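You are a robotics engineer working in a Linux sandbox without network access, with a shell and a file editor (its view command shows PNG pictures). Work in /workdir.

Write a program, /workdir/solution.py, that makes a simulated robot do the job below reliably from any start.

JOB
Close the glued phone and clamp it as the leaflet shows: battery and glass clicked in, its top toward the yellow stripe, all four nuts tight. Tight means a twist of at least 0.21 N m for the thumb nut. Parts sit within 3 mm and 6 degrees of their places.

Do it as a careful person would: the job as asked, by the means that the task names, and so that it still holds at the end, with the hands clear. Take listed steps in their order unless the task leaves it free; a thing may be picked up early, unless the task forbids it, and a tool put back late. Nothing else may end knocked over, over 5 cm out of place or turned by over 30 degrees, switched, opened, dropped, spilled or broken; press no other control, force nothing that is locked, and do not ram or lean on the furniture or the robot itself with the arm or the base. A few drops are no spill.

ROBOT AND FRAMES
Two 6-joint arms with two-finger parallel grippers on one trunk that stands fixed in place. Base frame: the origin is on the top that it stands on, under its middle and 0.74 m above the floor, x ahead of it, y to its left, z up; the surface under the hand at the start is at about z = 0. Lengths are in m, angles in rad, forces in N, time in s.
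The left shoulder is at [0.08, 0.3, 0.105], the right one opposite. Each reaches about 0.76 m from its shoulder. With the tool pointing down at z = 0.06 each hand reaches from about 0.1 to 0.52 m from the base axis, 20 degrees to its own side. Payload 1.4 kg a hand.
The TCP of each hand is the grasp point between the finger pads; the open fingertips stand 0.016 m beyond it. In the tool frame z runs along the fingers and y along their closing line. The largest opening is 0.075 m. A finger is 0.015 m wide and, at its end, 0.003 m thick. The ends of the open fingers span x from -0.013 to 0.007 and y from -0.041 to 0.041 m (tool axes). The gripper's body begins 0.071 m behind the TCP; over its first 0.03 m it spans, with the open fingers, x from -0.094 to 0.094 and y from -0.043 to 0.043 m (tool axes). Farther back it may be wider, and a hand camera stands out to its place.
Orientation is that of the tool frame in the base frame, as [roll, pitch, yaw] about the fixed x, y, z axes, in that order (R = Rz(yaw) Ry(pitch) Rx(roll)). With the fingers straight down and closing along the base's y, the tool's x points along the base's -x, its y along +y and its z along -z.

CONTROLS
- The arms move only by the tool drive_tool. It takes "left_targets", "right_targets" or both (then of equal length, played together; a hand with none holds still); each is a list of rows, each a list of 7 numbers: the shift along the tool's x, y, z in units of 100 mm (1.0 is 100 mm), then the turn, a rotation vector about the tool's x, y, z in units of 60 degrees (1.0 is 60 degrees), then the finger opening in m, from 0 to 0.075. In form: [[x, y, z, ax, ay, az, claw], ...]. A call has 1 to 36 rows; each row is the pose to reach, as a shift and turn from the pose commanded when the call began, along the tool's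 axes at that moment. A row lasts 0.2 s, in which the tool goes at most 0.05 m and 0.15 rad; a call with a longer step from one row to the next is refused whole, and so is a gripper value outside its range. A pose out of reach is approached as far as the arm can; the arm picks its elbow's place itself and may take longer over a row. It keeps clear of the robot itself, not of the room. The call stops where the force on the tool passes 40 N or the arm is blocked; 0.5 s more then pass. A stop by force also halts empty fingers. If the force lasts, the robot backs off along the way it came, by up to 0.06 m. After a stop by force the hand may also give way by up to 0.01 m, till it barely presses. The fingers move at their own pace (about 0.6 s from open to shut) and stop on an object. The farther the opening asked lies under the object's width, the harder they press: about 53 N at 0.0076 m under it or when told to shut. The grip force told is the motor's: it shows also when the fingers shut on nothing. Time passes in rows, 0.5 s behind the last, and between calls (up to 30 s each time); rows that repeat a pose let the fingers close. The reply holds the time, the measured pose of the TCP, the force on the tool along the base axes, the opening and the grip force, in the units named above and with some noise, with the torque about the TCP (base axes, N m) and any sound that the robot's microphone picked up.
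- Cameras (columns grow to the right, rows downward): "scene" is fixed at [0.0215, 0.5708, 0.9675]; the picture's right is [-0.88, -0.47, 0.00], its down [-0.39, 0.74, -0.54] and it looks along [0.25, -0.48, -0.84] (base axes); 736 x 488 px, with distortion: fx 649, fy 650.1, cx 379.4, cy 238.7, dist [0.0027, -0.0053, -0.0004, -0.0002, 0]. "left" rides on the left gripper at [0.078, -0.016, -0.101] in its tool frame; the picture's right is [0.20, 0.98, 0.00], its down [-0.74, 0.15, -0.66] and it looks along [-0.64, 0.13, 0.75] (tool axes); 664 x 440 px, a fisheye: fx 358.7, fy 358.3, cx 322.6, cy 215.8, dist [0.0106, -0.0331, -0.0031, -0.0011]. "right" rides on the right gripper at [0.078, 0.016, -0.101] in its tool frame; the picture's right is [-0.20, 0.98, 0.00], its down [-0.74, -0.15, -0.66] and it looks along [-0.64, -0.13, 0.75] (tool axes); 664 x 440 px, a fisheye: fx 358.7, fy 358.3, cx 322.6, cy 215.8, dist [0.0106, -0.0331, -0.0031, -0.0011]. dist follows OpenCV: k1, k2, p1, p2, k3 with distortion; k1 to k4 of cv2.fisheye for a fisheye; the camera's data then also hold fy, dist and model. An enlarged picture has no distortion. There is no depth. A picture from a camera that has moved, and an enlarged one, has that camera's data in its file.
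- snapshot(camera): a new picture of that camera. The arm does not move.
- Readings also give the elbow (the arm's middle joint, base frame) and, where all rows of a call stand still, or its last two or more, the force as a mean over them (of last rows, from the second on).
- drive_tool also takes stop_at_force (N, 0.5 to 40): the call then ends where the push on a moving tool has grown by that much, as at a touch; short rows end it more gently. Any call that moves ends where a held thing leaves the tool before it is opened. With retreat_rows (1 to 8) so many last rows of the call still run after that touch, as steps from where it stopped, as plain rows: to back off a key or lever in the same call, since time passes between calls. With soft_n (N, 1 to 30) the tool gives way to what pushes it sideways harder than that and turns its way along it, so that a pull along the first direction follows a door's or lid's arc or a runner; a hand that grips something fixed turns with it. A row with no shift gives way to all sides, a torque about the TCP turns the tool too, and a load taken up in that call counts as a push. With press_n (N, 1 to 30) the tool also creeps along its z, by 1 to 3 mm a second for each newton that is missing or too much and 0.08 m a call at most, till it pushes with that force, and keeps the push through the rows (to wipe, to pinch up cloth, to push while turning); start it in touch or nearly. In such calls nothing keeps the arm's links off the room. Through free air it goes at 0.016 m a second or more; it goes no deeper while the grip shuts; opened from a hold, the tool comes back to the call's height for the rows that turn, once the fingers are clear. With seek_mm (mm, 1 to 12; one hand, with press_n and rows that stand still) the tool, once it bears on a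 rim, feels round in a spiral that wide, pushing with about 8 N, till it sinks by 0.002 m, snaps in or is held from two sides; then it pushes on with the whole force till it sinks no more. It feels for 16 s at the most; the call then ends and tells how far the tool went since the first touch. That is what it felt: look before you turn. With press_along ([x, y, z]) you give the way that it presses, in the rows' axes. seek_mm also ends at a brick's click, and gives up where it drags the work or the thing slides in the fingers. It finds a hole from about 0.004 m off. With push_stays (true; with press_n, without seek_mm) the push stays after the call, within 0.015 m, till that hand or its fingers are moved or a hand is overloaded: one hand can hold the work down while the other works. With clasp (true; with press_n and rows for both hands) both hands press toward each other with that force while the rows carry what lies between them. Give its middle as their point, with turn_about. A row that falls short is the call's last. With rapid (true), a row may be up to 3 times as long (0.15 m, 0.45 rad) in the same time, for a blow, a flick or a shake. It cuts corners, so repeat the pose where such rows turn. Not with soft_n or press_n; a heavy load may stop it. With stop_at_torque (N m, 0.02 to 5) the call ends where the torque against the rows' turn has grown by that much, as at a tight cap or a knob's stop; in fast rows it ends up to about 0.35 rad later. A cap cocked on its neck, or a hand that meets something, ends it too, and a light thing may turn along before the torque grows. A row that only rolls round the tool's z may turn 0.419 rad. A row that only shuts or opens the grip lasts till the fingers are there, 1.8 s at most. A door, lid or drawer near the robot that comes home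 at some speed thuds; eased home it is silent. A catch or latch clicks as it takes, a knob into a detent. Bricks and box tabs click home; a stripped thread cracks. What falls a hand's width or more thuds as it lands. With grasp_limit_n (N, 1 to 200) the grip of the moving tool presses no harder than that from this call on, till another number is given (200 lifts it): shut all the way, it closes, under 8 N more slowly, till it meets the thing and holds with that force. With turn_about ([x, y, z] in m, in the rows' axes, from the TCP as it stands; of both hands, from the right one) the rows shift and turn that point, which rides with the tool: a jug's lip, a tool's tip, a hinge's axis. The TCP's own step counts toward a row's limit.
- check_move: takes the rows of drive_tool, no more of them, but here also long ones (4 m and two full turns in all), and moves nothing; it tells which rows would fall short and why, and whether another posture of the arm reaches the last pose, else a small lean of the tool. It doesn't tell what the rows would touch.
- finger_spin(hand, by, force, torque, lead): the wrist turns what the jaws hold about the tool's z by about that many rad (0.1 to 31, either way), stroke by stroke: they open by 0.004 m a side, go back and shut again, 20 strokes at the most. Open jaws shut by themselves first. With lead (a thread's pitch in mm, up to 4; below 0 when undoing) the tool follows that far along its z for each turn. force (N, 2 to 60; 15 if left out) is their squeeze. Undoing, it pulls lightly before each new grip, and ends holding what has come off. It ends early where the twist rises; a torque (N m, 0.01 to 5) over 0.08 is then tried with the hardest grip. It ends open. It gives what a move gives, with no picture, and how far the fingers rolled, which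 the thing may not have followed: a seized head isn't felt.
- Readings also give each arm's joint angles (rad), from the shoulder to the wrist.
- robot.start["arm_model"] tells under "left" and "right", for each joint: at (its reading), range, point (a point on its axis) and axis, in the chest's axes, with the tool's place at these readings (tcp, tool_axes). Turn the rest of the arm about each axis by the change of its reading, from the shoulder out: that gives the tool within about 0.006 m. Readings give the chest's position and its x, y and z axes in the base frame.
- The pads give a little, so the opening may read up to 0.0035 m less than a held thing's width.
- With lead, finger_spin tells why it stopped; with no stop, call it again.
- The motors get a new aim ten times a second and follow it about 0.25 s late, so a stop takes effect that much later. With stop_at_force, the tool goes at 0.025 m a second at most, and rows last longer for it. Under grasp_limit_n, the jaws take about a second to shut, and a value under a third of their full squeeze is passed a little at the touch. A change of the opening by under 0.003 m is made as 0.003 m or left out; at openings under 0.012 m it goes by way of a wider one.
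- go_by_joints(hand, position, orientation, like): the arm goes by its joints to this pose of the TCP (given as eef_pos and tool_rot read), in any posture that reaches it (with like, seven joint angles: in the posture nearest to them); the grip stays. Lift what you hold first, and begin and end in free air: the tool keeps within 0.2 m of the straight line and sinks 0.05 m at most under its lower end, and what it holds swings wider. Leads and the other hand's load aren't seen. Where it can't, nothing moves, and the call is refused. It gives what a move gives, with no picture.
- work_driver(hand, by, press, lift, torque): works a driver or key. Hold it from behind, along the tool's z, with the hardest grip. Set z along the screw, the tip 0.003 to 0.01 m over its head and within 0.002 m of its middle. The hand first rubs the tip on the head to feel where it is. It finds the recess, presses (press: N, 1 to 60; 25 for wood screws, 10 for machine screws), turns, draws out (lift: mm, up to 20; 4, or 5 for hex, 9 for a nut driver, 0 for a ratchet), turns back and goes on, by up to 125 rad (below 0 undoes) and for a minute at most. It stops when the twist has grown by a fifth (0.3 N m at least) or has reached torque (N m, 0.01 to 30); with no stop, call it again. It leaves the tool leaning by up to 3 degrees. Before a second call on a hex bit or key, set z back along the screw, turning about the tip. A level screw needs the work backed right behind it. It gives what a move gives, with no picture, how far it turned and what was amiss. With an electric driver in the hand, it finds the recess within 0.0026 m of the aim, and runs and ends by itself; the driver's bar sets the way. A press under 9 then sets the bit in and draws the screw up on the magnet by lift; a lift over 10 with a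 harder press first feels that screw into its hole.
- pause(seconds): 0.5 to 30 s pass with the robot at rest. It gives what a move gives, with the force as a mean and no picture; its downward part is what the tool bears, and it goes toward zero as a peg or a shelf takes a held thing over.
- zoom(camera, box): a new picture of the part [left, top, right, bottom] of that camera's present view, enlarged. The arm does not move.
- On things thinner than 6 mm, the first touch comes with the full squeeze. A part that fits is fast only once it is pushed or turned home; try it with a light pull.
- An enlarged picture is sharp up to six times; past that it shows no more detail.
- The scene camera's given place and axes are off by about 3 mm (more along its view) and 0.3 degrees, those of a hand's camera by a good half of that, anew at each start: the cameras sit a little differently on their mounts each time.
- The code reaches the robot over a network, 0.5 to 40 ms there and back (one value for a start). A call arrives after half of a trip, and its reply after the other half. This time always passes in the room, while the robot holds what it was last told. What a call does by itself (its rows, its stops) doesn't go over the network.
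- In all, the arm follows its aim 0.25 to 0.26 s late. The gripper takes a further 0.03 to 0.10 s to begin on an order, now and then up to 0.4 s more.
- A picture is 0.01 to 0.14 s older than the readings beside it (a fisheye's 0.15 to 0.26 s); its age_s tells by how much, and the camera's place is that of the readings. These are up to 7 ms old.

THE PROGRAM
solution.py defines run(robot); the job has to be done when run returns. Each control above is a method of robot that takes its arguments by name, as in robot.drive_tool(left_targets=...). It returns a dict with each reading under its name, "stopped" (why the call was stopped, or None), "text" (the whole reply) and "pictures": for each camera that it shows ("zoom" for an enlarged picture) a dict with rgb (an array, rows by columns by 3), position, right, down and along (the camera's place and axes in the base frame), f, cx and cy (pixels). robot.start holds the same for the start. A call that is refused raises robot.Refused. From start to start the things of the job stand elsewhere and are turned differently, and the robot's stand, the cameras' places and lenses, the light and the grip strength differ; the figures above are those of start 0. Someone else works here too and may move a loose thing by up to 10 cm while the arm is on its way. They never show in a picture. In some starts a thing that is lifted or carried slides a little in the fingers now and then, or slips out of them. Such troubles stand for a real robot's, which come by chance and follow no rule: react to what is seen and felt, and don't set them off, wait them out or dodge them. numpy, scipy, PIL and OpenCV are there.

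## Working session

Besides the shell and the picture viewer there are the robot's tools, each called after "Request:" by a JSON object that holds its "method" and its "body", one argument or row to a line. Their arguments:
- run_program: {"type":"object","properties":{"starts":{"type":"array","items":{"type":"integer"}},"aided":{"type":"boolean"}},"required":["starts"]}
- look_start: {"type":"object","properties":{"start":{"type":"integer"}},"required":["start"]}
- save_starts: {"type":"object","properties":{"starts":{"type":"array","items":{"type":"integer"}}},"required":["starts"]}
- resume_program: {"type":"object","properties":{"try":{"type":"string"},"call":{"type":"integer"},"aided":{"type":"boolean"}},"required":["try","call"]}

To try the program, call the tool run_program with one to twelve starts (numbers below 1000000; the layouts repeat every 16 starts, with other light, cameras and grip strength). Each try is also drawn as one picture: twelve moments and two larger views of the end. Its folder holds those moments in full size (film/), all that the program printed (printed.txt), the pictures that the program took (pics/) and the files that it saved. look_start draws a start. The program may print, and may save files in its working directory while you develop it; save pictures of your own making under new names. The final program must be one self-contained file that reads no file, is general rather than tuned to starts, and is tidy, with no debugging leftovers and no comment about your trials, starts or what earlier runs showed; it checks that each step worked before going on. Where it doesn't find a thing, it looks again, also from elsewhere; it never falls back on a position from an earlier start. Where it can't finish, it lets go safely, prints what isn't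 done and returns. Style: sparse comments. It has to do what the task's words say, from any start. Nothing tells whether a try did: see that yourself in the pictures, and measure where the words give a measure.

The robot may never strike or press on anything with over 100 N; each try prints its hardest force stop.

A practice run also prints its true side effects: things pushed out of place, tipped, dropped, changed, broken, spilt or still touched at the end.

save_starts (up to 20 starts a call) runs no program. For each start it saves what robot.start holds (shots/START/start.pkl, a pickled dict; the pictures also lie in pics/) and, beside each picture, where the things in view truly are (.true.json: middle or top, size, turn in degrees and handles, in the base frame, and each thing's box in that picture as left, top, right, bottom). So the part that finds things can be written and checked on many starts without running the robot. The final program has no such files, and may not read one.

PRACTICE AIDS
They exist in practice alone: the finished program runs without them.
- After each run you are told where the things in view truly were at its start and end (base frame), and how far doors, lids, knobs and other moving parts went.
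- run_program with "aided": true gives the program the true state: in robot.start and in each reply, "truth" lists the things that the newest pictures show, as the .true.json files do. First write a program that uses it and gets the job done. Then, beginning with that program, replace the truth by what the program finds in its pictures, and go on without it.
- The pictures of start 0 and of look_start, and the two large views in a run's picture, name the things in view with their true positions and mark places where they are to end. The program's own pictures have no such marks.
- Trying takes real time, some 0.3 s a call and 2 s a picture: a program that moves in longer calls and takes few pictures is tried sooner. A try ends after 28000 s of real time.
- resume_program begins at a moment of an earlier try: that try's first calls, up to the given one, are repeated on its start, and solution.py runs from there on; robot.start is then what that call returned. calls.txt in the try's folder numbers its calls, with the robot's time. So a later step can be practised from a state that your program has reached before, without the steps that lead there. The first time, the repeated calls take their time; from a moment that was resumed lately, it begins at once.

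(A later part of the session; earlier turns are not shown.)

```bash
cd /workdir && cat src/h_job.py
```

```text
# ---------------------------------------------------------------- choosing what to move, and how

LOOSE_ROOM = 5 * MM

# A part is taken as turned by way_in; it goes to a slot as turned by way_out or, with no slot, to that pose on the table.
Move = namedtuple("Move", "cost part arm grip way_in slot way_out")


def cheapest(moves):
    return min(filter(None, moves), key=lambda move: move.cost, default=None)


class Planner(Survey):
    def __init__(self, robot):
        super().__init__(robot)
        self.slots = [Slot(CRADLE, -50.7, 0, 15.4, 180, 22.5, 15, 0.7), Slot(CRADLE, 50.7, 0, 15.4, 0, 22.5, 15, 0.7),
                      Slot(PHONE, 0, 0, 23, 0, 38, 23, 0.9), Slot(BATTERY, 2, 0, 26.3, 0, 26.3, 27.2, 0.55),
                      Slot(GLASS, 0, 0, 30, 0, 36.5, 31, 0.7), Slot(PAD, 0, 0, 32.6, 0, 38, 32.6, 0.8)]
        self.slots += [Slot(SLEEVE, x, y, 15.4, 0, STUD_TOP, 21, 0.6) for x, y in STUDS]
        self.slots += [Slot(BAR, x, 0, 43.5, 0, STUD_TOP, 44.5, 0.6) for x in (-42, 42)]
        self.slots += [Slot(NUT, x, y, 53.6, 0, STUD_TOP, 58, 0.45) for x, y in STUDS]
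        self.phone, self.failed = self.slots[2], Counter()

    def above(self, slot, lift):
        """The pose of a part lifted from its place; battery and glass go by the phone."""
        T = slot.pose
        if slot.kind in (BATTERY, GLASS):
            T = flat(*self.phone.seat[:2, 3], 0, yaw_of(self.phone.seat)) @ T
        return self.base.pose @ raised(T, lift)

    def options(self, target, T, lift, room, terrain, onward=0):
        """For each arm and grip: the lowest strain at a part or slot over its like turns, and that turn.

        The hand must be able to go on clockwise by onward such turns, and had better manage one more."""
        kind, found = target.kind, {}
        for arm in self.arms:
            for grip in kind_grips(kind) if norm((T[:3, 3] - ROOT[arm.name])[:2]) < 0.7 else ():
                cost = strain(arm, T @ kind.alike @ grip.pose, lift, grip.width + room, terrain)
                if onward:
                    cost = np.max([np.roll(cost, k) for k in range(onward + 1)], 0) + np.isinf(np.roll(cost, onward + 1))
                if np.isfinite(cost.min()):
                    extra = grip.cost / 2 + DETOUR * self.failed[target, arm, grip]
                    found[arm, grip] = (cost.min() + extra, kind.alike[cost.argmin()])
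        return found

    def takes(self, part, terrain):
        return self.options(part, part.resting, 20 * MM, part.kind.room, terrain)

    def gives(self, slot, terrain):
        lift = slot.entry + 6 * MM - slot.drop
        return self.options(slot, self.above(slot, slot.drop), lift, LOOSE_ROOM, terrain, 2 * (slot.kind is NUT))

    def put_down(self, part, takes, gives=None, avoid=None):
        """The easiest move to a free pose on the table from which one of the grips in gives can take the part on."""
        def costs(options, room, terrain):
            keys = [k for arm in self.arms for k in sorted((k for k in options if k[0] is arm), key=lambda k: options[k][0])[:6]]
            return keys, np.array([options[arm, grip][0] + strain(arm, poses @ grip.pose, 20 * MM, grip.width + room, terrain)
                                   for arm, grip in keys])

        if not takes or gives == {}:
            return None
        terrain, size = self.terrain(without=[part], mats=self.mats), part.kind.size
        outline = np.array([(x, y, 0) for x in np.linspace(-size[0], size[0], int(size[0] / 0.009) + 2)
                            for y in np.linspace(-size[1], size[1], int(size[1] / 0.009) + 2)])
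        spots = self.spots[self.on_table(self.spots, part.kind.radius + 0.03)]
        if avoid is not None:
            spots = spots[np.linalg.norm(spots - avoid.pose[:3, 3], axis=1) > avoid.kind.radius + part.kind.radius + 0.07]
        poses = (np.array([shift(*p) for p in spots])[:, None] @ NUT.alike).reshape(-1, 4, 4)
        poses = np.concatenate([some[terrain.clearance(some, outline, 12) > -MM] for some in np.array_split(poses, 20)])
        if not len(poses):
            return None
        extra = np.linalg.norm(poses[:, :3, 3] - part.pose[:3, 3], axis=1) * 2
        extra += np.concatenate([terrain.clearance(some, outline, 28) < -MM for some in np.array_split(poses, 20)])
        for ground in (None, terrain):
            keys, there = costs(takes, LOOSE_ROOM, ground)
            total = extra + there.min(0) + costs(gives or takes, part.kind.room, ground)[1].min(0)
            order = np.argsort(total)[:300]
            poses, extra, best = poses[order], extra[order], keys[there[:, order[0]].argmin()]
        return Move(total.min() + DETOUR, part, *best, takes[best][1], None, poses[0]) if np.isfinite(total.min()) else None

    def plan(self, parts, slots, without=()):
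        """The easiest move toward one of the slots: straight there, or first to a handier pose on the table."""
        terrain = self.terrain(without=[*without, *(p for p in parts if p.pose[2, 3] > STAND + 2 * MM)])
        gives = {slot: self.gives(slot, terrain) for slot in slots}
        takes = {part: self.takes(part, self.terrain(without=[part, *without])) for part in parts}
        best = cheapest(Move(takes[part][key][0] + cost, part, *key, takes[part][key][1], slot, way)
                        for part in parts for slot in slots for key, (cost, way) in gives[slot].items() if key in takes[part])
        if best and (best.cost < DETOUR or best.part.moves):
            return best
        anywhere = dict(sorted((item for slot in slots for item in gives[slot].items()), key=lambda item: -item[1][0]))
        return cheapest([best] + [self.put_down(part, takes[part], anywhere) for part in parts if part.moves < 3])

    def choose(self, kind):
        """The next move for this kind, if need be that of another part out of the way."""
        slots = [s for s in self.slots if s.kind is kind and not s.part]
        parts = [p for p in self.lying() if p.kind is kind]
        move = self.plan(parts, slots)
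        pairs = [(part, other) for part in parts for other in self.lying() if other not in (part, self.base)]
        for part, other in sorted(pairs, key=lambda p: norm((p[0].pose - p[1].pose)[:2, 3]) - p[1].kind.radius)[:5]:
            if not move and other.moves < 3 and self.plan([part], slots, [other]):
                move = self.put_down(other, self.takes(other, self.terrain(without=[other])), avoid=part)
        return move


# ---------------------------------------------------------------- taking and placing

class Handling(Planner):
    def take(self, move):
        part, arm, grip = move.part, move.arm, move.grip

        def goal(lift=0.0):
            return raised(part.pose @ move.way_in @ grip.pose, lift)

        def sight(**options):
            if part not in self.parts or not self.look(arm, part, **options):
                self.forget(part)
                raise Trouble(f"the {part.kind.name} isn't where it was")

        above = part.kind.height - apply(grip.pose, [0, 0, TIP])[2] + 8 * MM
        self.travel(arm, goal(above + 14 * MM), WIDE_OPEN, goal())
        known = set(self.parts)
        self.spot(arm, [k for k in KINDS if any(s.kind is k and not s.part for s in self.slots)])
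        sight(tries=10)
        if set(self.parts) - known:
            raise Trouble("there is a new part nearby")
        arm.glide(goal(above), jaws=min(grip.width + part.kind.room, WIDE_OPEN))
        sight()
        arm.settle(goal(above), [1.5, 1.5, 3, 1.5, 1.5, 1.5])
        arm.glide(goal(1.5 * MM), 6 * MM)
        sight()
        arm.settle(goal(), [1.2, 1.2, part.kind.give, 0.9, 0.9, 1.2])
        held = inv(arm.pose) @ part.pose @ move.way_in
        if norm(arm.miss(goal(), (0, 0, TIP))[:3]) < 4 * MM:
            arm.set_jaws(0.0, rest=3)
        if abs(arm.opening - grip.width + 1.5 * MM) > 3.5 * MM:
            self.failed[part, arm, grip] += 1
            raise Trouble("missed the grip")
        arm.held, arm.grip = part, shift(0, -apply(held @ grip.pose, [0, 0, TIP])[1], 0) @ held
        arm.glide(raised(arm.pose, 18 * MM), 5 * MM)

    def let_go(self, arm):
        arm.held = None
        arm.set_jaws(min(arm.opening + 1.5 * MM + LOOSE_ROOM, WIDE_OPEN))
        self.withdraw(arm)

    def withdraw(self, arm):
        arm.glide(raised(arm.pose, 16 * MM), 4 * MM, rest=0)
        arm.glide(raised(arm.pose, 20 * MM), 8 * MM, WIDE_OPEN)

    def set_down(self, arm, T):
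        """Lowers the held part till the table stops it."""
        part = arm.held
        self.travel(arm, raised(T, 30 * MM) @ inv(arm.grip), then=raised(T, -8 * MM) @ inv(arm.grip))
        self.review(arm, self.wire.picture(arm.name))
        for lift in (8, 2, -1, -4, -7, -10, -14):
            goal = raised(T, lift * MM) @ inv(arm.grip)
            arm.glide(goal, 4 * MM)
            if lift < 0 and arm.miss(goal, arm.grip[:3, 3])[2] < -3 * MM:
                break
        here = arm.pose @ arm.grip
        part.put(flat(*here[:2, 3], 0, yaw_of(here)), ON_TABLE)
        part.moves += 1
        self.let_go(arm)
        if not self.look(arm, part, tries=10):
            self.forget(part)

    def see_base(self, arm, focus=None, **options):
        seen = self.look(arm, self.base, focus, **options)
        if not seen:
            self.forget(self.base)
            raise Trouble("the base isn't where it was")
        return seen

    def sight_load(self, arm, slot, slip):
        """Sees the held part and the clamp in one view."""
        extra = {self.phone.part: 2 * AS_SEEN} if slot.kind is BATTERY else {}
        for slip, tries in ((slip, 8 if slip > 1 else 3), (5, 24)):
            here = arm.pose @ arm.grip
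            focus = np.vstack([apply(raised(here, z), slot.kind.shape.points) for z in (0, -12 * MM)])
            seen = self.see_base(arm, focus, slip=slip, extra=extra, tries=tries)
            if seen[arm.held].support > 0.5:
                for part in extra:
                    part.slot.seat = seen[part].local
                return
        raise Trouble("can't see the part in the hand")

    def offset(self, arm, slot, way):
        """How the held part lies to its place, in mm and degrees."""
        return unstep(inv(self.above(slot, 0) @ way) @ arm.pose @ arm.grip) / UNITS

    def line_up(self, arm, slot, way, lift, height=1.5):
        yaw = 30 if slot.kind in (SLEEVE, NUT) else slot.tolerance / slot.kind.radius * MM / DEG
        for attempt in range(5):
            self.sight_load(arm, slot, 0.7)
            tolerance = np.array([slot.tolerance, slot.tolerance, height, 1.2, 1.2, yaw]) * (1 + 0.1 * attempt)
            if arm.settle(self.above(slot, lift) @ way @ inv(arm.grip), tolerance, arm.grip[:3, 3], tries=5) == 0:
                break

    def insert(self, arm, slot, way):
        def go(lift, pace):
            goal = self.above(slot, lift) @ way @ inv(arm.grip)
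            arm.glide(goal, pace)
            return -arm.miss(goal, arm.grip[:3, 3])[2]

        clear = max(slot.entry + 14 * MM, STUD_TOP * MM + 6 * MM - slot.pose[2, 3])
        self.travel(arm, self.above(slot, clear) @ way @ inv(arm.grip))
        self.sight_load(arm, slot, 2.0)
        for _ in range(5):
            go(slot.entry + 3 * MM, 6 * MM)
            self.line_up(arm, slot, way, slot.entry + 3 * MM)
            if slot.entry - slot.drop < 10 * MM or go(slot.entry - 6 * MM, 3 * MM) < 3.5 * MM:
                go(slot.drop, 4 * MM)
                if slot.kind is BATTERY:
                    self.line_up(arm, slot, way, slot.drop + 0.3 * MM, 0.8)
                self.sight_load(arm, slot, 1.0)
                off = self.offset(arm, slot, way)
                if off[2] < slot.drop / MM + 2.5 and norm(off[:2]) < 2.5:
                    return
        raise Trouble("the part won't go in")

    def assign(self, part, slot, way, lift=0.0):
        slot.part, part.slot, slot.seat = part, slot, inv(self.base.pose) @ self.above(slot, lift) @ way
        slot.tries = 0

    def overlook(self, slot, fresh):
        """An arm whose camera has the slot in view: the one that is there, or the easiest to bring."""
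        T = self.base.pose @ slot.seat
        for arm in self.arms:
            if arm.busy and not fresh and norm((arm.pose - T)[:2, 3]) < 0.04:
                return arm
        terrain, choices = self.terrain(), []
        for arm in self.arms:
            for tilt in TILTS:
                poses = np.array([tool_down([*T[:2, 3], 0.1], a, tilt) for a in np.arange(0, 360, 30) * DEG])
                costs = strain(arm, poses, 0, WIDE_OPEN, terrain) + (tilt / (18 * DEG)) ** 2
                costs += 3 * np.array([norm(rotvec(inv(arm.pose) @ P)) < 0.7 for P in poses]) * arm.busy
                choices.append((costs.min(), arm, poses[costs.argmin()]))
        _, arm, goal = min(choices, key=lambda c: c[0])
        self.travel(arm, goal, WIDE_OPEN)
        return arm

    def see_seat(self, arm, slot, spread, tries=8):
        """How the slot's part lies to its place (mm, degrees), or None if it isn't seen."""
        focus = apply(self.base.pose @ slot.seat, slot.kind.shape.points)
        seen = self.see_base(arm, focus, extra={slot.part: spread}, tries=tries)
        if seen[slot.part].support < 0.6:
            return None
        slot.seat = seen[slot.part].local
        offs = [unstep(inv(self.above(slot, 0) @ way) @ self.base.pose @ slot.seat) / UNITS for way in slot.kind.alike]
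        return min(offs, key=lambda off: abs(off[5]))

    def inspect(self, slot):
        """Makes sure that a part sits in its place and returns how; otherwise the part counts as loose again."""
        highest = {BATTERY: 2.0, PAD: 2.5, BAR: 2.5, NUT: 7.0}.get(slot.kind, 1.3)
        for fresh in (False, True):
            arm = self.overlook(slot, fresh)
            for spread, tries in ((SEATED, 8), (ASKEW, 24)):
                off = self.see_seat(arm, slot, np.r_[spread[:5], 8] if slot.kind is NUT else spread, tries)
                if off is not None and norm(off[:2]) < 2.2 and off[2] < highest and norm(off[3:5]) < 3:
                    if abs(off[5]) < 4 or slot.kind.turns > 2:
                        return off
        part = self.vacate(slot)
        if off is None:
            self.forget(part)
        raise Trouble(f"the {slot.kind.name} doesn't sit right")

    def vacate(self, slot):
        part = slot.part
        part.put(self.base.pose @ slot.seat, SEATED * 2)
        slot.part = part.slot = None
        return part
```

```bash
cd /workdir && cat src/i_fasten.py dev/hooks.py dev/stub.py dev/load.py
```

```text
# ---------------------------------------------------------------- clicking in and screwing down

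CLICK = 1.5 * MM
PITCH = 1 * MM
NUT_RESTS, NUT_RUNS = 5.7 * MM, 0.15 * MM
NUT_ROOM = 11 * MM
TIGHT = 0.35
NOTCH = 5 * DEG


class Fastening(Handling):
    def __init__(self, robot):
        super().__init__(robot)
        self.drag = {arm: [0.05] for arm in self.arms}

    def press(self, slot, x):
        """Pushes on the part with the fingertips, harder and harder till it snaps."""
        def goal(lift):
            return self.base.pose @ slot.seat @ shift(x, 0, slot.kind.height + lift) @ grip.pose

        terrain, choices = self.terrain(without=[slot.part]), []
        for arm in self.arms:
            for grip in (Grip((0, 0, 0, yaw, 13, 0), tilt) for yaw in range(0, 360, 30) for tilt in TILTS):
                cost = strain(arm, goal(0)[None], 20 * MM, grip.width, terrain)[0] + 2 * grip.cost + 0.3 * (not arm.busy)
                if np.isfinite(cost) and leeway(arm.loaded(arm.joints(goal(0)), -36 * UP)) > 0:
                    choices.append((cost, arm, grip))
        if not choices:
            raise Trouble("out of reach")
        _, arm, grip = min(choices, key=lambda c: c[0])
        self.travel(arm, goal(30 * MM), grip.width)
        self.see_base(arm)
        arm.glide(goal(4 * MM), 6 * MM)
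        self.see_base(arm)
        arm.settle(goal(4 * MM), [1.5, 1.5, 2, 2, 2, 4])
        arm.glide(goal(-2 * MM), 2 * MM)
        touch, push = inverse(arm.name, arm.reading), 0.0
        for level in (8, 12, 16, 20, 23, 26, 29, 32, 34):
            start, push = push, push + np.clip(level - arm.force[2], 1, 9)
            if arm.send([arm.loaded(touch, -f * UP) for f in (*np.linspace(start, push, 3), push, push)]):
                push = 0.0
            if not push or "snap" in self.wire.sounds:
                break
        arm.send([arm.loaded(touch, -f * UP) for f in np.linspace(push, -2, 6)])
        self.withdraw(arm)

    def click_in(self, slot):
        """Presses till the part is heard to snap and seen to have sunk; a part that won't is placed anew."""
        while True:
            off = self.inspect(slot)
            if off[2] < (-0.3 if "snap" in self.wire.sounds else -1.1):
                break
            if slot.tries == 3 or slot.kind is BATTERY and np.abs(off[:2]).max() > 1.3:
                self.vacate(slot)
                raise Trouble(f"the {slot.kind.name} won't click in")
            self.wire.sounds, slot.tries = "", slot.tries + 1
            self.press(slot, (0, 18 * MM, -18 * MM)[slot.tries - 1])
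            slot.seat = raised(slot.seat, -CLICK * (1 if "snap" in self.wire.sounds else 0.3))
        self.wire.sounds = ""

    def spans(self, arm, grip, slot, terrain):
        """For each like turn of the nut, how far the hand can turn on clockwise from there."""
        yaws = yaw_of(slot.seat) + np.arange(0, 2 * np.pi - NOTCH / 2, NOTCH)
        poses = self.above(slot, 0) @ np.array([turn("z", yaw) for yaw in yaws]) @ grip.pose
        able = np.isfinite(strain(arm, poses, 20 * MM, grip.width + NUT_ROOM, terrain))
        spans = np.cumprod([np.roll(able, k) for k in range(len(yaws))], 0)[1:].sum(0) * NOTCH
        return yaws[::6], spans[::6]

    def twist(self, arm, grip, slot, start, end, **options):
        """Turns the hand about a stud from one (yaw, lift) to another."""
        start, end = np.array(start), np.array(end)
        pace = 0.33 if abs(grip.tilt) < 6 * DEG else 0.2
        steps = (start + s * (end - start) for s in easing(abs(end - start)[0] / pace))
        way = [arm.joints(self.above(slot, lift) @ turn("z", yaw) @ grip.pose) for yaw, lift in steps]
        return arm.attempt(way, rapid=True, **options)

    def engage(self, move):
        """Starts the thread with the nut still in the grip that brought it."""
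        arm, slot = move.arm, move.slot
        self.assign(arm.held, slot, move.way_out, NUT_RESTS)
        arm.held = None
        yaws, spans = self.spans(arm, move.grip, slot, self.terrain(without=[slot.part]))
        span = np.clip(spans[0], 60 * DEG, 150 * DEG)
        sunk = span / (2 * np.pi) * PITCH
        self.twist(arm, move.grip, slot, (yaws[0], slot.drop), (yaws[0] - span, slot.drop - sunk), stop_at_torque=0.3)
        slot.seat = raised(slot.seat, -sunk) @ turn("z", -span)
        arm.set_jaws(move.grip.width + NUT_ROOM, rest=1)
        self.withdraw(arm)

    def stroke(self, arm, grip, slot, first, last, lift):
        """Turns the gripped nut fast while it is far from the bar, then by steps; returns the yaw reached and the twist."""
        def at(yaw):
            return yaw, lift - (first - yaw) / (2 * np.pi) * PITCH - (1 * MM if lift > NUT_RESTS - 0.6 * MM else 0)

        yaw, twist = max(last, first - max(lift - NUT_RUNS, 0) / PITCH * 2 * np.pi), 0.0
        if yaw < first and self.twist(arm, grip, slot, at(first), at(yaw), stop_at_torque=0.3):
            now = yaw_of(inv(self.base.pose) @ arm.pose @ inv(grip.pose))
            return first - np.clip(wrap(first - now - 2) + 2, 0, first - last), twist
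        if yaw == last and lift > 1.5 * MM:
            self.drag[arm].append(arm.torque[2])
        while yaw > last and twist < TIGHT:
            yaw, before = max(last, yaw - np.clip((TIGHT + 0.05 - twist) / 0.02, 3, 15) * DEG), yaw
            if self.twist(arm, grip, slot, at(before), at(yaw)):
                break
            twist = arm.torque[2] - np.median(self.drag[arm])
        return yaw, twist

    def tighten(self, slot):
        lift, terrain, choices = self.inspect(slot)[2] * MM, self.terrain(without=[slot.part]), []
        for arm in self.arms:
            for grip in kind_grips(NUT):
                yaws, spans = self.spans(arm, grip, slot, terrain)
                span = (spans.max() / DEG + 1) // 30 * 30
                worth = span - 90 * (span < 60) - 25 * grip.cost - 3 * abs(grip.tilt) / DEG + 20 * arm.busy
                choices += [(worth, arm, grip, yaws[spans.argmax()], span * DEG)] if span else []
        if not choices:
            raise Trouble("out of reach")
        _, arm, grip, first, span = max(choices, key=lambda c: c[0])
        last = first - span

        def ready(height):
            return self.above(slot, lift + height) @ turn("z", first) @ grip.pose

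        self.travel(arm, ready(24 * MM), grip.width + NUT_ROOM)
        self.see_base(arm)
        arm.settle(ready(20 * MM), [1.5, 1.5, 5, 2, 2, 3])
        arm.glide(ready(0), 5 * MM)
        idle, lowest, seen = 0.0, lift, np.inf
        while idle < 800 * DEG:
            if lift < max(seen - 0.9 * MM, 1.2 * MM) or idle > 400 * DEG:
                off = self.see_seat(arm, slot, np.array([0.4, 0.4, 0.7, 0.3, 0.3, 8]), 6)
                if off is None:
                    raise Trouble("can't see the nut")
                lift = seen = off[2] * MM
                if lift < lowest - 0.3 * MM:
                    idle, lowest = 0.0, lift
            arm.settle(ready(0.8 * MM), [1.4, 1.4, 2.4, 1.5, 1.5, 3], tries=4)
            arm.set_jaws(0.0, rest=1)
            if abs(arm.opening - grip.width + 1 * MM) > 3.5 * MM:
                raise Trouble("missed the grip")
            yaw, twist = self.stroke(arm, grip, slot, first, last, lift)
            lift -= (first - yaw) / (2 * np.pi) * PITCH
            slot.seat = raised(slot.pose, lift) @ turn("z", yaw)
            arm.set_jaws(grip.width + NUT_ROOM, rest=1)
            if twist >= TIGHT:
                self.withdraw(arm)
                if self.inspect(slot)[2] > 0.8:
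                    raise Trouble("the nut jams above the bar")
                return
            idle += max(first - yaw, 60 * DEG)
            if self.twist(arm, grip, slot, (yaw, lift), (first, lift)):
                raise Trouble("the hand is blocked")
        raise Trouble("the nut doesn't go down")


# ---------------------------------------------------------------- the job

class Job(Fastening):
    def __init__(self, robot):
        super().__init__(robot)
        self.move = None

    def advance(self, kind):
        """One step toward having all parts of this kind in place."""
        self.seek(BASE)
        if self.move and self.move.arm.held:
            self.unload()
        slot = next((s for s in self.slots if s.kind is kind and s.part and not s.done), None)
        if slot:
            {BATTERY: self.click_in, GLASS: self.click_in, NUT: self.tighten}.get(kind, self.inspect)(slot)
            slot.done = True
            return
        self.seek(kind)
        move = self.move = self.choose(kind)
        if not move:
            for part in [p for p in self.lying() if p.kind is kind]:
                self.forget(part)
            raise Trouble(f"can't get at the {kind.name}")
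        self.take(move)
        if not move.slot:
            return self.set_down(move.arm, move.way_out)
        self.failed[move.slot, move.arm, move.grip] += 1
        self.insert(move.arm, move.slot, move.way_out)
        if kind is NUT:
            return self.engage(move)
        self.assign(move.part, move.slot, move.way_out)
        self.wire.sounds = ""
        self.let_go(move.arm)

    def unload(self):
        """Puts what is in the hand on the table."""
        move = self.move
        move.part.pose = move.arm.pose @ move.arm.grip
        aside = self.put_down(move.part, {(move.arm, move.grip): (0.0, None)})
        if not aside:
            raise Stuck(f"no room to put the {move.part.kind.name} down")
        self.set_down(move.arm, aside.way_out)

    def recover(self):
        """Gets the hands free after a step went wrong, and notes a part that has slipped out."""
        self.wire.pause()
        move = self.move
        if move and move.arm.held and move.arm.opening < move.grip.width - 5 * MM:
            move.part.pose, move.arm.held = move.arm.pose @ move.arm.grip, None
            if move.slot and norm((move.part.pose - self.above(move.slot, 0))[:2, 3]) < 8 * MM:
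                self.assign(move.part, move.slot, move.way_out, NUT_RESTS * (move.slot.kind is NUT))
            else:
                self.forget(move.part)
        for arm in self.arms:
            if arm.held:
                arm.glide(raised(arm.pose, max(0.09 - arm.pose[2, 3], 0)), 5 * MM)
            elif arm.busy and arm.pose[2, 3] < 0.1:
                self.let_go(arm)

    def persist(self, action, done):
        for _ in range(14):
            try:
                while not done():
                    action()
                return
            except Stuck:
                raise
            except Trouble as trouble:
                reason = trouble
                try:
                    self.recover()
                except Trouble:
                    continue
        raise Stuck(reason)

    def complete(self):
        for k, slot in enumerate(self.slots):
            self.persist(lambda: self.advance(slot.kind), lambda: sum(s.done for s in self.slots) > k)

    def assemble(self):
        self.persist(self.survey, lambda: self.surveyed)
        self.complete()
        # A nut may have slackened as the other end of its bar was drawn down.
        for slot in self.slots[-4:]:
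            slot.done = False
        self.complete()

    def retire(self):
        """Leaves the hands empty and clear of the work."""
        try:
            self.persist(self.unload, lambda: not any(arm.held for arm in self.arms))
            self.persist(self.park_both, lambda: not any(arm.busy for arm in self.arms))
        except Stuck as trouble:
            print(f"The hands aren't clear: {trouble}.")


def run(robot):
    job = Job(robot)
    try:
        job.assemble()
    except Trouble as trouble:
        print(f"Stopped: {trouble}. Not done:", ", ".join(s.kind.name for s in job.slots if not s.done))
    else:
        print("The phone is closed and clamped.")
    job.retire()
import pickle,time,os,sys,traceback
np.set_printoptions(precision=2,suppress=True,linewidth=200)
NAMES={'clamp base':BASE,'end cradle':CRADLE,'glued phone':PHONE,'front glass':GLASS,'slim battery pack':BATTERY,'pressure pad':PAD,'clamp bar':BAR,'stop sleeve':SLEEVE,'thumb nut':NUT}
def truepose(t): return flat(*t['centre'][:2],t['foot_top_z'][0],(t['yaw']+15*(t['name']=='thumb nut'))*DEG)
def draw(pic,bodies,k=1,crop=False):
    e=Edges(pic,bodies); im=cv2.resize(pic.rgb,None,fx=k,fy=k,interpolation=cv2.INTER_CUBIC)
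    if len(e.X)==0: return im
    o,s=e.search(3*e.pixel); hit=((abs(o)<1.32*e.pixel)&(s>0.15)).any(1)
    for (u,v),h in zip(e.uv,hit): cv2.circle(im,(int(((u+.5)*k-.5)*16),int(((v+.5)*k-.5)*16)),14,(0,255,255) if h else (255,0,0),-1,cv2.LINE_AA,4)
    if crop:
        lo=np.maximum(e.uv.min(0)-15,0)*k; hi=(e.uv.max(0)+15)*k; im=im[int(lo[1]):int(hi[1]),int(lo[0]):int(hi[0])]
    return im
def tile(ims,name,cols=3,w=600,h=450):
    out=np.zeros((h*((len(ims)+cols-1)//cols),w*cols,3),'u1')
    for i,m in enumerate(ims):
        k=min(w/m.shape[1],h/m.shape[0]); m=cv2.resize(m,(int(m.shape[1]*k),int(m.shape[0]*k)),interpolation=cv2.INTER_AREA if k<1 else cv2.INTER_CUBIC)
        out[i//cols*h:i//cols*h+m.shape[0],i%cols*w:i%cols*w+m.shape[1]]=m
    cv2.imwrite(name,out[...,::-1])
class DEV: calls=0; truth=[]; lastfit=None; t0=time.time(); log=None; keys=set(); job=None; save=True
def log(*a):
    if DEV.log is None: DEV.log=open('log.txt','w',buffering=1)
    DEV.log.write(f'[{DEV.calls}] '+' '.join(str(x) for x in a)+'\n')
def install():
    global fit,print
    print=log
    _call=Wire.call
    def call(self,control,**k):
        DEV.calls+=1; r=_call(self,control,**k)
        if r.get('truth'): DEV.truth=r['truth']
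        new=[x for x in r if x not in DEV.keys and 'times;' not in x and x!='taken' and 'allow a turn' not in x]
        if DEV.keys and new: log('NEWKEYS',{x:r[x] for x in new if x not in('pictures','truth')})
        DEV.keys|=set(r)
        if r.get('stopped'): log('STOP',r['stopped'])
        for line in r['text'].splitlines():
            if 'times;' not in line and not line.startswith(('stops so far','t:','force','mean','left_','right_','chest','taken','left joints','right joints','every row')): log('TEXT',line)
        return r
    Wire.call=call
    _fit=fit
    def fit(pictures,bodies,reach):
        _fit(pictures,bodies,reach); DEV.lastfit=bodies; DEV.nfit=getattr(DEV,'nfit',0)+1
    _match=Bench.match
    def match(self,eye,pictures,part,**k):
        t=time.process_time(); n0=getattr(DEV,'nfit',0); r,gain=_match(self,eye,pictures,part,**k); B=list(r.values()); m=r[part]; held=eye.held
        log(' obs',sys._getframe(1).f_code.co_name,eye.name,part.kind.name,'OK' if m.support>.6 else 'FAIL',f'sup {m.support:.2f} sh {m.shown:.2f} n {m.matched:.0f} z {norm(m.z):.1f}',np.round(m.delta/UNITS,1),
            *([f'held {r[held].support:.2f}',np.round(r['grip'].delta/UNITS,1)] if held else []),*[f'x {r[p].support:.2f}' for p in k.get('extra') or ()],f'fits {DEV.nfit-n0} {time.process_time()-t:.1f}s')
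        os.makedirs('dbg',exist_ok=True); ims=[draw(p,B) for p in pictures]; H=max(i.shape[0] for i in ims)
        if sys._getframe(1).f_code.co_name!='attempt' or m.support>.5: cv2.imwrite(f'dbg/{DEV.calls:04d}_{part.kind.name}.jpg',np.hstack([np.pad(i,((0,H-i.shape[0]),(0,0),(0,0))) for i in ims])[...,::-1],[1,85])
        with open('obs.pkl','ab') as f: pickle.dump(dict(call=DEV.calls,eye=eye.name,kind=part.kind.name,id=int(part.index[0]),link=getattr(eye,'link',None),q=inverse(eye.name,eye.reading) if eye.name!='scene' else None,mount=eye.mount,T=m.pose,cov=m.spread@m.cov@m.spread.T,sup=m.support,part=part.pose,held=held and held.kind.name,
            bodies=[(k2 if isinstance(k2,str) else k2.kind.name,b.pose,b.seen,b.support) for k2,b in r.items()],npics=len(pictures),truth=tr(part.kind)),f)
        return r,gain
    Bench.match=match
    _settle=Arm.settle
    def settle(self,goal,tolerance,point=(0,0,TIP),**k):
        a=self.miss(goal,point)/UNITS; r=_settle(self,goal,tolerance,point,**k); log(' settle',r,np.round(a,1),'->',np.round(self.miss(goal,point)/UNITS,1)); return r
    Arm.settle=settle
    def short(a):
        if isinstance(a,Move): return f'<{a.part.kind.name} {a.arm.name} tilt {a.grip.tilt/DEG:.0f} w {a.grip.width*1000:.0f} cost {a.cost:.1f} at {(a.part.pose[:3,3]*1000).round()} -> '+(f'slot {DEV.job.slots.index(a.slot)}>' if a.slot else f'table {(a.way_out[:2,3]*1000).round()}>')
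        if isinstance(a,Slot): return f'slot{DEV.job.slots.index(a)}:{a.kind.name}'
        if isinstance(a,Part): return f'{a.kind.name}@{(a.pose[:3,3]*1000).round()}/{yaw_of(a.pose)/DEG:.0f}/{tilt_of(a.pose)/DEG:.0f}'
        if isinstance(a,Grip): return f'tilt{a.tilt/DEG:.0f}'
        if hasattr(a,'name'): return a.name
        if isinstance(a,Picture): return ''
        if isinstance(a,np.ndarray): return str((a[:3,3]*1000).round()) if a.shape==(4,4) else str(a.round(2)) if a.size<8 else '..'
        if isinstance(a,(list,tuple)): return ','.join(map(short,a)) if len(a)<4 else '..'
        if isinstance(a,float): return f'{a:.4g}'
        return '' if callable(a) else str(a)[:40]
    def wrapm(c,n,pre=True,post=False):
        f=getattr(c,n)
        def g(self,*a,**k):
            if pre: log(n.upper(),*map(short,a))
            r=f(self,*a,**k)
            if post and (r is not None or post==2): log(' =',n,short(r),*([] if pre else ['|',*map(short,a[:3])]))
            return r
        setattr(c,n,g)
    for n in 'take set_down insert click_in press engage tighten unload recover retire forget calibrate vacate'.split(): wrapm(Job,n)
    for n in 'confirm offset find_fingers stroke'.split(): wrapm(Job,n,False,True)
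    wrapm(Job,'see_seat',False,2); wrapm(Job,'travel')
    _init=Trouble.__init__
    def tinit(self,*a): _init(self,*a); log('TROUBLE',type(self).__name__,*a,'in',sys._getframe(1).f_code.co_name,sys._getframe(2).f_code.co_name)
    Trouble.__init__=tinit
    _send=Arm.send
    def send(self,*a,**k):
        r=_send(self,*a,**k); f=[sys._getframe(i).f_code.co_name for i in range(1,5)]
        if f[0]=='press' or 'twist' in f: log('  push' if f[0]=='press' else '  twist',self.force.round(1),self.torque.round(2),f'open {self.opening*1000:.1f} j6 {self.link[5]/DEG:.0f} z {self.pose[2,3]*1000:.1f}',self.wire.sounds)
        return r
    Arm.send=send
    _adv=Job.advance
    def advance(self,kind):
        if DEV.save: save_state(self,kind.name)
        _adv(self,kind)
    Job.advance=advance
    _jinit=Job.__init__
    def jinit(self,robot): DEV.job=self; _jinit(self,robot)
    Job.__init__=jinit
def devrun(robot,resume=None):
    install()
    try:
        if resume:
            job=DEV.job=load_state(robot,*resume); real=Job.__new__; globals()['Job']=lambda r: job
        run(robot)
    except Exception:
        log('CRASH',traceback.format_exc()); raise
    finally:
        log('END t',DEV.job.wire.readings['t'],'real',round(time.time()-DEV.t0),'cpu',round(time.process_time()))
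def tr(name):
    return [(t['centre'],t['yaw'],t['tilt'],t['foot_top_z']) for t in DEV.truth if NAMES.get(t['name']) is name]
class _P(pickle.Pickler):
    def persistent_id(self,o):
        if isinstance(o,type) and globals().get(o.__name__) is o: return o.__name__
        if isinstance(o,Kind): return o.name.upper()
        if o is DEV.robot: return '@robot'
        if isinstance(o,Grip):
            for k in KINDS[1:]:
                if o in kind_grips(k): return f'@grip {k.name.upper()} {kind_grips(k).index(o)}'
    def reducer_override(self,o):
        if isinstance(o,Move): return Move,tuple(o)
        if isinstance(o,Counter): return Counter,(),None,None,iter(o.items())
        if not isinstance(o,type) and globals().get(type(o).__name__) is type(o):
            d=dict(o.__dict__)
            if 'blurs' in d: d['blurs']={}; d['rgb']=None
            return object.__new__,(type(o),),d
        return NotImplemented
class _U(pickle.Unpickler):
    def persistent_load(self,n):
        if n.startswith('@grip'): return kind_grips(globals()[n.split()[1]])[int(n.split()[2])]
        return DEV.robot if n=='@robot' else globals()[n]
def _new(c): return object.__new__(c)
def save_state(job,tag=''):
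    DEV.robot=job.wire.robot; r=job.wire.readings
    job.wire.readings={k:v for k,v in r.items() if k not in('pictures','truth')}
    with open(f'state_{DEV.calls}.pkl','wb') as f: _P(f).dump(job)
    job.wire.readings=r; log('STATE',tag)
def load_state(robot,run,call):
    DEV.robot=robot; DEV.calls=call
    job=_U(open(f'/workdir/runs/{run}/state_{call}.pkl','rb')).load()
    if 't' in robot.start: job.wire.readings=robot.start
    return job
def loadpic(f):
    import json
    d=json.load(open(f+'.json')); d['rgb']=cv2.imread(f+'.png')[...,::-1].copy(); return Picture(d)
def multifit(p,shape,T,spread,n=30):
    rng=np.random.default_rng(0); best=None
    for k in range(n):
        b=Body(shape,inv(p.pose)@T,spread=spread); b.z=rng.normal(size=len(b.z))
        fit([p],[b],(16,8,4,2,1.2))
        if best is None or b.matched>best.matched: best=b
    return best
def ortho(p,T,z,x0,x1,y0,y1,k=10,grid=True):
    xs=np.arange(x0,x1,1/k)+.5/k; ys=np.arange(y1,y0,-1/k)-.5/k; X,Y=np.meshgrid(xs,ys)
    uv=p.project(apply(T,np.stack([X,Y,np.full_like(X,z)],-1)*MM)).astype('f4')
    im=cv2.remap(p.rgb,uv,None,cv2.INTER_CUBIC)
    if grid:
        for x in range(int(np.ceil(x0)),int(x1)):
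            u=int((x-x0)*k); cv2.line(im,(u,0),(u,12 if x%5==0 else 5),(255,255,0))
            if x%5==0: cv2.putText(im,str(x),(u-8,24),0,.35,(255,255,0))
        for y in range(int(np.ceil(y0)),int(y1)):
            v=int((y1-y)*k); cv2.line(im,(0,v),(12 if y%5==0 else 5,v),(255,255,0))
            if y%5==0: cv2.putText(im,str(y),(14,v+4),0,.35,(255,255,0))
    return im

def inject(robot,chance=0.55,tighten=False):
    rng=np.random.default_rng(int(robot.start['pictures']['scene']['rgb'].sum())%100000); DEV.fuse=None; DEV.dropped=Counter()
    _take=Job.take
    def take(self,move):
        DEV.fuse=int(rng.integers(3,20)) if rng.random()<chance and DEV.dropped[move.part.kind]<sum(s.kind is move.part.kind for s in self.slots) else None
        _take(self,move)
    Job.take=take
    _order=Arm.order
    def order(self,control,rows,**k):
        if control=='drive_tool' and self.held and DEV.fuse is not None:
            if DEV.fuse<len(rows):
                n=DEV.fuse; DEV.fuse=None; DEV.dropped[self.held.kind]+=1
                rows=[(q,w if i<n-1 else min(self.opening+0.006,0.075)) for i,(q,w) in enumerate(rows[:n+2])]
                _order(self,control,rows); self.command=forward(self.name,rows[-1][0])
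                _order(self,control,[(rows[-1][0],0)]*3); r=self.wire.readings
                r=self.wire.call("go_by_joints", hand=self.name, position=r[self.name + "_eef_pos"],orientation=r[self.name + "_tool_rot"], like=r[self.name + "_joint angles"])
                log('DROP',self.held.kind.name,((self.model(rows[min(n,len(rows)-1)][0],self.x)@self.grip)[:3,3]*1000).round())
                return dict(r,stopped='injected drop')
            DEV.fuse-=len(rows)
        return _order(self,control,rows,**k)
    Arm.order=order
    if not tighten: Job.tighten=lambda self,slot: None
exec(open('/workdir/dev/load.py').read())
_run=run
def run(robot):
    globals()['run']=_run; devrun(robot)
import glob as _g
for _f in sorted(_g.glob('/workdir/src/*.py')): exec(compile(open(_f).read(),_f,'exec'))
exec(compile(open('/workdir/dev/hooks.py').read(),'hooks','exec'))
```

Request:
{"method": "run_program", "body": {
  "starts": [128,129]
}}

```text
start 128: the program ran to its end; ended at 1624 s after 1359 calls; force stops 0; side effects: none; picture: runs/026_start128/film.png
truly, at the start (base frame, m): clamp base middle [0.376, 0.03, 0.03], turned -90.0 degrees; end cradle middle [0.496, 0.082, 0.011], turned 13.0 degrees; end cradle middle [0.222, 0.094, 0.011], turned -105.0 degrees; stop sleeve middle [0.36, 0.38, 0.014], turned 50.0 degrees; stop sleeve middle [0.472, 0.464, 0.014], turned 61.0 degrees; stop sleeve middle [0.255, -0.178, 0.014], turned -89.0 degrees; stop sleeve middle [0.178, -0.176, 0.014], turned 157.0 degrees; clamp bar middle [0.601, 0.401, 0.005], turned -67.0 degrees; clamp bar middle [0.368, -0.428, 0.005], turned -69.0 degrees; glued phone middle [0.408, 0.26, 0.016], turned -88.0 degrees; pressure pad middle [0.516, -0.329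, 0.013], turned -178.0 degrees; thumb nut middle [0.201, 0.297, 0.008], turned 78.0 degrees; thumb nut middle [0.152, -0.008, 0.008], turned 117.0 degrees; thumb nut middle [0.484, -0.071, 0.008], turned -132.0 degrees; thumb nut middle [0.259, -0.104, 0.008], turned -29.0 degrees; slim battery pack middle [0.396, -0.199, 0.014], turned -92.0 degrees
truly, at the end (base frame, m): clamp base middle [0.376, 0.03, 0.03], turned -90.0 degrees; end cradle middle [0.375, 0.081, 0.027], turned 90.0 degrees; end cradle middle [0.375, -0.021, 0.027], turned -90.0 degrees; stop sleeve middle [0.321, 0.072, 0.03], turned -68.0 degrees; stop sleeve middle [0.43, 0.072, 0.03], turned 45.0 degrees; stop sleeve middle [0.321, -0.012, 0.03], turned -90.0 degrees; stop sleeve middle [0.43, -0.012, 0.03], turned 81.0 degrees; clamp bar middle [0.375, 0.071, 0.049], turned -90.0 degrees; clamp bar middle [0.375, -0.012, 0.049], turned -90.0 degrees; glued phone middle [0.375, 0.03, 0.028], turned -90.0 degrees; pressure pad middle [0.376, 0.031, 0.047], turned -90.0 degrees; thumb nut middle [0.431, 0.072, 0.061], turned 96.0 degrees; thumb nut middle [0.321, -0.012, 0.061], turned 18.0 degrees; thumb nut middle [0.431, -0.012, 0.061], turned -150.0 degrees; thumb nut middle [0.321, 0.072, 0.061], turned 179.0 degrees; front glass middle [0.375, 0.03, 0.032], turned -90.0 degrees
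The phone is closed and clamped.

start 129: the program ran to its end; ended at 1563 s after 1339 calls; force stops 0; side effects: none; picture: runs/026_start129/film.png
truly, at the start (base frame, m): clamp base middle [0.39, -0.139, 0.03], turned 9.0 degrees; end cradle middle [0.183, 0.253, 0.011], turned -154.0 degrees; end cradle middle [0.175, -0.378, 0.011], turned -64.0 degrees; stop sleeve middle [0.126, -0.134, 0.014], turned 135.0 degrees; stop sleeve middle [0.315, 0.357, 0.014], turned -106.0 degrees; stop sleeve middle [0.21, -0.219, 0.014], turned 19.0 degrees; stop sleeve middle [0.223, -0.49, 0.014], turned 20.0 degrees; clamp bar middle [0.429, 0.275, 0.005], turned -119.0 degrees; clamp bar middle [0.293, -0.438, 0.005], turned 22.0 degrees; glued phone middle [0.308, 0.063, 0.016], turned -79.0 degrees; pressure pad middle [0.495, -0.511, 0.013], turned -146.0 degrees; thumb nut middle [0.195, -0.139, 0.008], turned 101.0 degrees; thumb nut middle [0.181, 0.057, 0.008], turned -110.0 degrees; thumb nut middle [0.274, -0.292, 0.008], turned -163.0 degrees; thumb nut middle [0.146, -0.208, 0.008], turned 109.0 degrees; slim battery pack middle [0.403, -0.354, 0.014], turned -90.0 degrees
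truly, at the end (base frame, m): clamp base middle [0.39, -0.139, 0.03], turned 10.0 degrees; end cradle middle [0.44, -0.13, 0.027], turned 10.0 degrees; end cradle middle [0.34, -0.147, 0.027], turned -170.0 degrees; stop sleeve middle [0.357, -0.2, 0.03], turned -127.0 degrees; stop sleeve middle [0.34, -0.092, 0.03], turned 87.0 degrees; stop sleeve middle [0.423, -0.078, 0.03], turned -45.0 degrees; stop sleeve middle [0.44, -0.186, 0.03], turned 123.0 degrees; clamp bar middle [0.432, -0.132, 0.049], turned 10.0 degrees; clamp bar middle [0.348, -0.147, 0.049], turned -171.0 degrees; glued phone middle [0.389, -0.139, 0.028], turned 10.0 degrees; pressure pad middle [0.39, -0.139, 0.047], turned -170.0 degrees; thumb nut middle [0.441, -0.186, 0.061], turned 23.0 degrees; thumb nut middle [0.358, -0.2, 0.061], turned -165.0 degrees; thumb nut middle [0.34, -0.092, 0.061], turned 126.0 degrees; thumb nut middle [0.423, -0.078, 0.061], turned -161.0 degrees; front glass middle [0.389, -0.139, 0.032], turned 10.0 degrees
The phone is closed and clamped.
```

```bash
cd /workdir; cat dev/t29.py; for s in 116 123; do echo == $s; grep -n "DROP\|TROUBLE\|STATE\|TAKE\|confirm" runs/025_start$s/log.txt | tail -22 | cut -c1-170; done
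```

```text
exec(open('/workdir/dev/load.py').read())
class R:
    start={}
def st(run,call): return load_state(R(),run,call)
for run,call,kind in [('021_start51',531,SLEEVE),('021_start51',617,SLEEVE),('021_start45',149,CRADLE)]:
    job=st(run,call); m=job.choose(kind); arm=m.arm
    print(run,call,m.arm.name,m.grip.tilt/DEG,m.cost)
    for lift in (0,10,20,30,40,50):
        T=raised(m.part.pose@m.way_in@m.grip.pose,lift*MM); q=arm.joints(T[None])
        print(lift,(q[0]/DEG).round(1),(guard_room(arm.name,q)/MM).round(1),(forward(arm.name,q[0])[:3,3]/MM).round())
== 116
1202:[507] STATE glass
1213:[512]  = confirm glass@[240. 122.   0.]/180/1 | right  glass
1236:[512] TROUBLE Trouble can't get at the glass in advance advance
1238:[513] STATE glass
1249:[518]  = confirm glass@[240. 122.  -0.]/180/1 | right  glass
1272:[518] TROUBLE Trouble can't get at the glass in advance advance
1274:[519] STATE glass
1285:[524]  = confirm glass@[239. 122.  -0.]/180/1 | right  glass
1308:[524] TROUBLE Trouble can't get at the glass in advance advance
1310:[525] STATE glass
1321:[530]  = confirm glass@[240. 122.  -0.]/179/1 | right  glass
1344:[530] TROUBLE Trouble can't get at the glass in advance advance
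1346:[531] STATE glass
1357:[536]  = confirm glass@[240. 122.  -0.]/179/1 | right  glass
1392:[536] TROUBLE Trouble can't get at the glass in advance advance
1394:[537] STATE glass
1405:[542]  = confirm glass@[240. 123.  -0.]/179/1 | right  glass
1440:[542] TROUBLE Trouble can't get at the glass in advance advance
1442:[543] STATE glass
1453:[548]  = confirm glass@[239. 122.   0.]/180/1 | right  glass
1464:[548] TROUBLE Trouble can't get at the glass in advance advance
1466:[549] TROUBLE Stuck can't get at the glass in persist complete
== 123
883:[421] STATE glass
894:[426]  = confirm glass@[282.  27.  -0.]/-163/0 | left  glass
902:[426] TROUBLE Trouble can't get at the glass in advance advance
904:[427] STATE glass
915:[432]  = confirm glass@[282.  26.  -0.]/-163/0 | left  glass
923:[432] TROUBLE Trouble can't get at the glass in advance advance
925:[433] STATE glass
936:[438]  = confirm glass@[283.  27.  -1.]/-163/0 | left  glass
944:[438] TROUBLE Trouble can't get at the glass in advance advance
946:[439] STATE glass
957:[444]  = confirm glass@[283.  27.  -0.]/-163/0 | left  glass
965:[444] TROUBLE Trouble can't get at the glass in advance advance
967:[445] STATE glass
978:[450]  = confirm glass@[283.  27.  -0.]/-163/0 | left  glass
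986:[450] TROUBLE Trouble can't get at the glass in advance advance
988:[451] STATE glass
999:[456]  = confirm glass@[283.  27.  -0.]/-163/0 | left  glass
1007:[456] TROUBLE Trouble can't get at the glass in advance advance
1009:[457] STATE glass
1020:[462]  = confirm glass@[283.  26.  -0.]/-163/0 | left  glass
1028:[462] TROUBLE Trouble can't get at the glass in advance advance
1030:[463] TROUBLE Stuck can't get at the glass in persist complete
```

```bash
cd /workdir && grep -h DROP runs/025_*/log.txt | awk '{print $3}' | sort | uniq -c; cat dev/t30.py; ls runs/025_start116 | tr '\n' ' '
```

```text
      2 bar
      4 battery
     16 cradle
      7 glass
      4 nut
      2 pad
      5 phone
      7 sleeve
exec(open('/workdir/dev/load.py').read())
import glob,json
CASES=[(114,(505,44,10),560),(120,(209,96,10),625),(121,(221,218,10),565),(115,(257,-69,14),810)]
def views(s,p,after,n=4):
    out=[]
    for f in sorted(glob.glob(f'/workdir/runs/025_start{s}/pics/*.json'),key=lambda f:int(f.split('/')[-1].split('_')[0])):
        if 'true' in f or 'zoom' in f or int(f.split('/')[-1].split('_')[0])<after+60: continue
        d=json.load(open(f)); d['rgb']=np.zeros((440,664,3),'u1'); P=Picture(d); X=apply(inv(P.pose),np.array(p)*MM)
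        if P.shows(X,40) and (norm(X)<0.36 or 'scene' in f) and all(norm(P.pose-o[1].pose)>0.2 for o in out): out.append((f[:-5],P,P.project(X)))
    return out[:n]
if __name__=='__main__' and len(sys.argv)<2:
    ims=[]
    for s,p,after in CASES:
        v=views(s,p,after,6)
        for f,P,uv in v:
            im=cv2.imread(f+'.png')[...,::-1]; u,w=uv.astype(int); r=30 if 'scene' in f else 75; ims.append(im[max(w-r,0):w+r,max(u-r,0):u+r])
        ims+=[np.zeros((9,9,3),'u1')]*(6-len(v))
    tile(ims,'/tmp/a.png',6,250,250)
calls.txt dbg film film.png log.txt obs.pkl pics printed.txt solution.py state_132.pkl state_152.pkl state_172.pkl state_218.pkl state_220.pkl state_269.pkl state_271.pkl state_295.pkl state_337.pkl state_339.pkl state_392.pkl state_409.pkl state_439.pkl state_456.pkl state_475.pkl state_482.pkl state_489.pkl state_495.pkl state_501.pkl state_507.pkl state_513.pkl state_519.pkl state_525.pkl state_531.pkl state_537.pkl state_543.pkl 
```

```bash
cd /workdir && grep -n "DROP" -A200 runs/025_start116/log.txt | grep -v " obs\|settle" | awk -F'[][]' '$2>430 && $2<500' | cut -c1-170 | head -50; echo; grep -v " obs\|settle" runs/025_start123/log.txt | awk -F'[][]' '$2>340 && $2<425' | cut -c1-170 | head -40
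```

```text
983-[439] STATE glass
984-[439] TAKE <glass right tilt 5 w 58 cost 0.1 at [240. 121.   0.] -> slot 4>
985-[439] TRAVEL right [238. 121.  42.] 0.075 [238. 121.  18.]
993-[449] FORGET sleeve@[244.  43.   0.]/-0/0
997-[451]  = confirm sleeve@[172.  70.   1.]/-0/0 | right  sleeve
999-[452] TROUBLE Trouble there is a new part nearby in take take
1000-[452] RECOVER
1001-[456] STATE glass
1002-[456] TAKE <glass right tilt 5 w 58 cost 0.1 at [240. 121.   0.] -> slot 4>
1003-[456] TRAVEL right [238. 121.  42.] 0.075 [238. 121.  17.]
1015:[471] DROP glass [235. 124.  24.]
1016-[471] TROUBLE Trouble injected drop in follow glide
1017-[471] RECOVER
1018-[472] FORGET glass@[239. 122.  15.]/-180/0
1019-[475] STATE glass
1020-[475] TRAVEL right [230.  -6. 150.] 0.075
1031-[481]  = confirm glass@[240. 122.  -0.]/180/1 | right  glass
1065-[481] FORGET glass@[240. 122.  -0.]/180/1
1066-[481] TROUBLE Trouble can't get at the glass in advance advance
1067-[481] RECOVER
1068-[482] STATE glass
1069-[482] TRAVEL right [230.  -6. 150.] 0.075
1080-[488]  = confirm glass@[240. 122.  -0.]/180/1 | right  glass
1102-[488] FORGET glass@[240. 122.  -0.]/180/1
1103-[488] TROUBLE Trouble can't get at the glass in advance advance
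1104-[488] RECOVER
1105-[489] STATE glass
1106-[489] TRAVEL right [230.  -6. 150.] 0.075
1116-[494]  = confirm glass@[239. 122.  -0.]/180/1 | right  glass
1150-[494] FORGET glass@[239. 122.  -0.]/180/1
1151-[494] TROUBLE Trouble can't get at the glass in advance advance
1152-[494] RECOVER
1153-[495] STATE glass
1154-[495] TRAVEL right [230.  -6. 150.] 0.075

[341]  = offset [-0.33  0.04  1.33  2.57  0.1   0.05] | right slot3:battery [0. 0. 0.]
[344] STATE battery
[344] CLICK_IN slot3:battery
[346]  = see_seat [-0.49  0.03  0.41 -0.   -0.22 -0.07] | right slot3:battery [1.  1.  0.3 0.2 0.2 1. ]
[346] PRESS slot3:battery 0
[346] TRAVEL right [ 392. -174.   77.] 0.013
[354]   push [1.  0.2 5.5] [-0.01  0.   -0.03] open 12.9 j6 72 z 45.2 
[355]   push [ 0.5  0.3 11.5] [-0.02  0.01 -0.04] open 12.9 j6 72 z 44.3 
[356]   push [ 0.7  0.3 15. ] [-0.01  0.    0.  ] open 12.9 j6 72 z 43.8 
[357] NEWKEYS {'heard': 'snap'}
[357] TEXT heard: snap
[357]   push [-1.4 -0.6 18.6] [ 0.02 -0.04 -0.01] open 12.9 j6 72 z 42.4 snap
[358]   push [-1.1 -1.  -0.9] [-0.02  0.    0.03] open 12.9 j6 72 z 46.6 snap
[362]  = see_seat [ 0.09 -0.14 -1.21  0.05 -0.38 -0.13] | right slot3:battery [1.  1.  0.3 0.2 0.2 1. ]
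[362] STATE glass
[362] TAKE <glass left tilt -15 w 58 cost 4.8 at [496.  50.  11.] -> table [240.  40.]>
[362] TRAVEL left [496.  55.  53.] 0.075 [496.  55.  29.]
[377] SET_DOWN left [240.  40.   0.]
[377] TRAVEL left [244.  40.  48.]
[381] DROP glass [239.  42.  53.]
[381] TROUBLE Trouble injected drop in follow carry
[381] RECOVER
[382] FORGET glass@[239.  39.  36.]/180/0
[385] STATE glass
[385] TRAVEL left [200.  58. 150.] 0.075
[390]  = confirm glass@[282.  26.  -1.]/-163/0 | left  glass
[390] FORGET glass@[282.  26.  -1.]/-163/0
[390] TROUBLE Trouble can't get at the glass in advance advance
[390] RECOVER
[391] STATE glass
[391] TRAVEL left [200.  58. 150.] 0.075
[396]  = confirm glass@[282.  27.  -1.]/-163/0 | left  glass
[396] FORGET glass@[282.  27.  -1.]/-163/0
[396] TROUBLE Trouble can't get at the glass in advance advance
[396] RECOVER
[397] STATE glass
[397] TRAVEL left [200.  58. 150.] 0.075
[402]  = confirm glass@[282.  26.  -1.]/-163/0 | left  glass
[402] FORGET glass@[282.  26.  -1.]/-163/0
[402] TROUBLE Trouble can't get at the glass in advance advance
```

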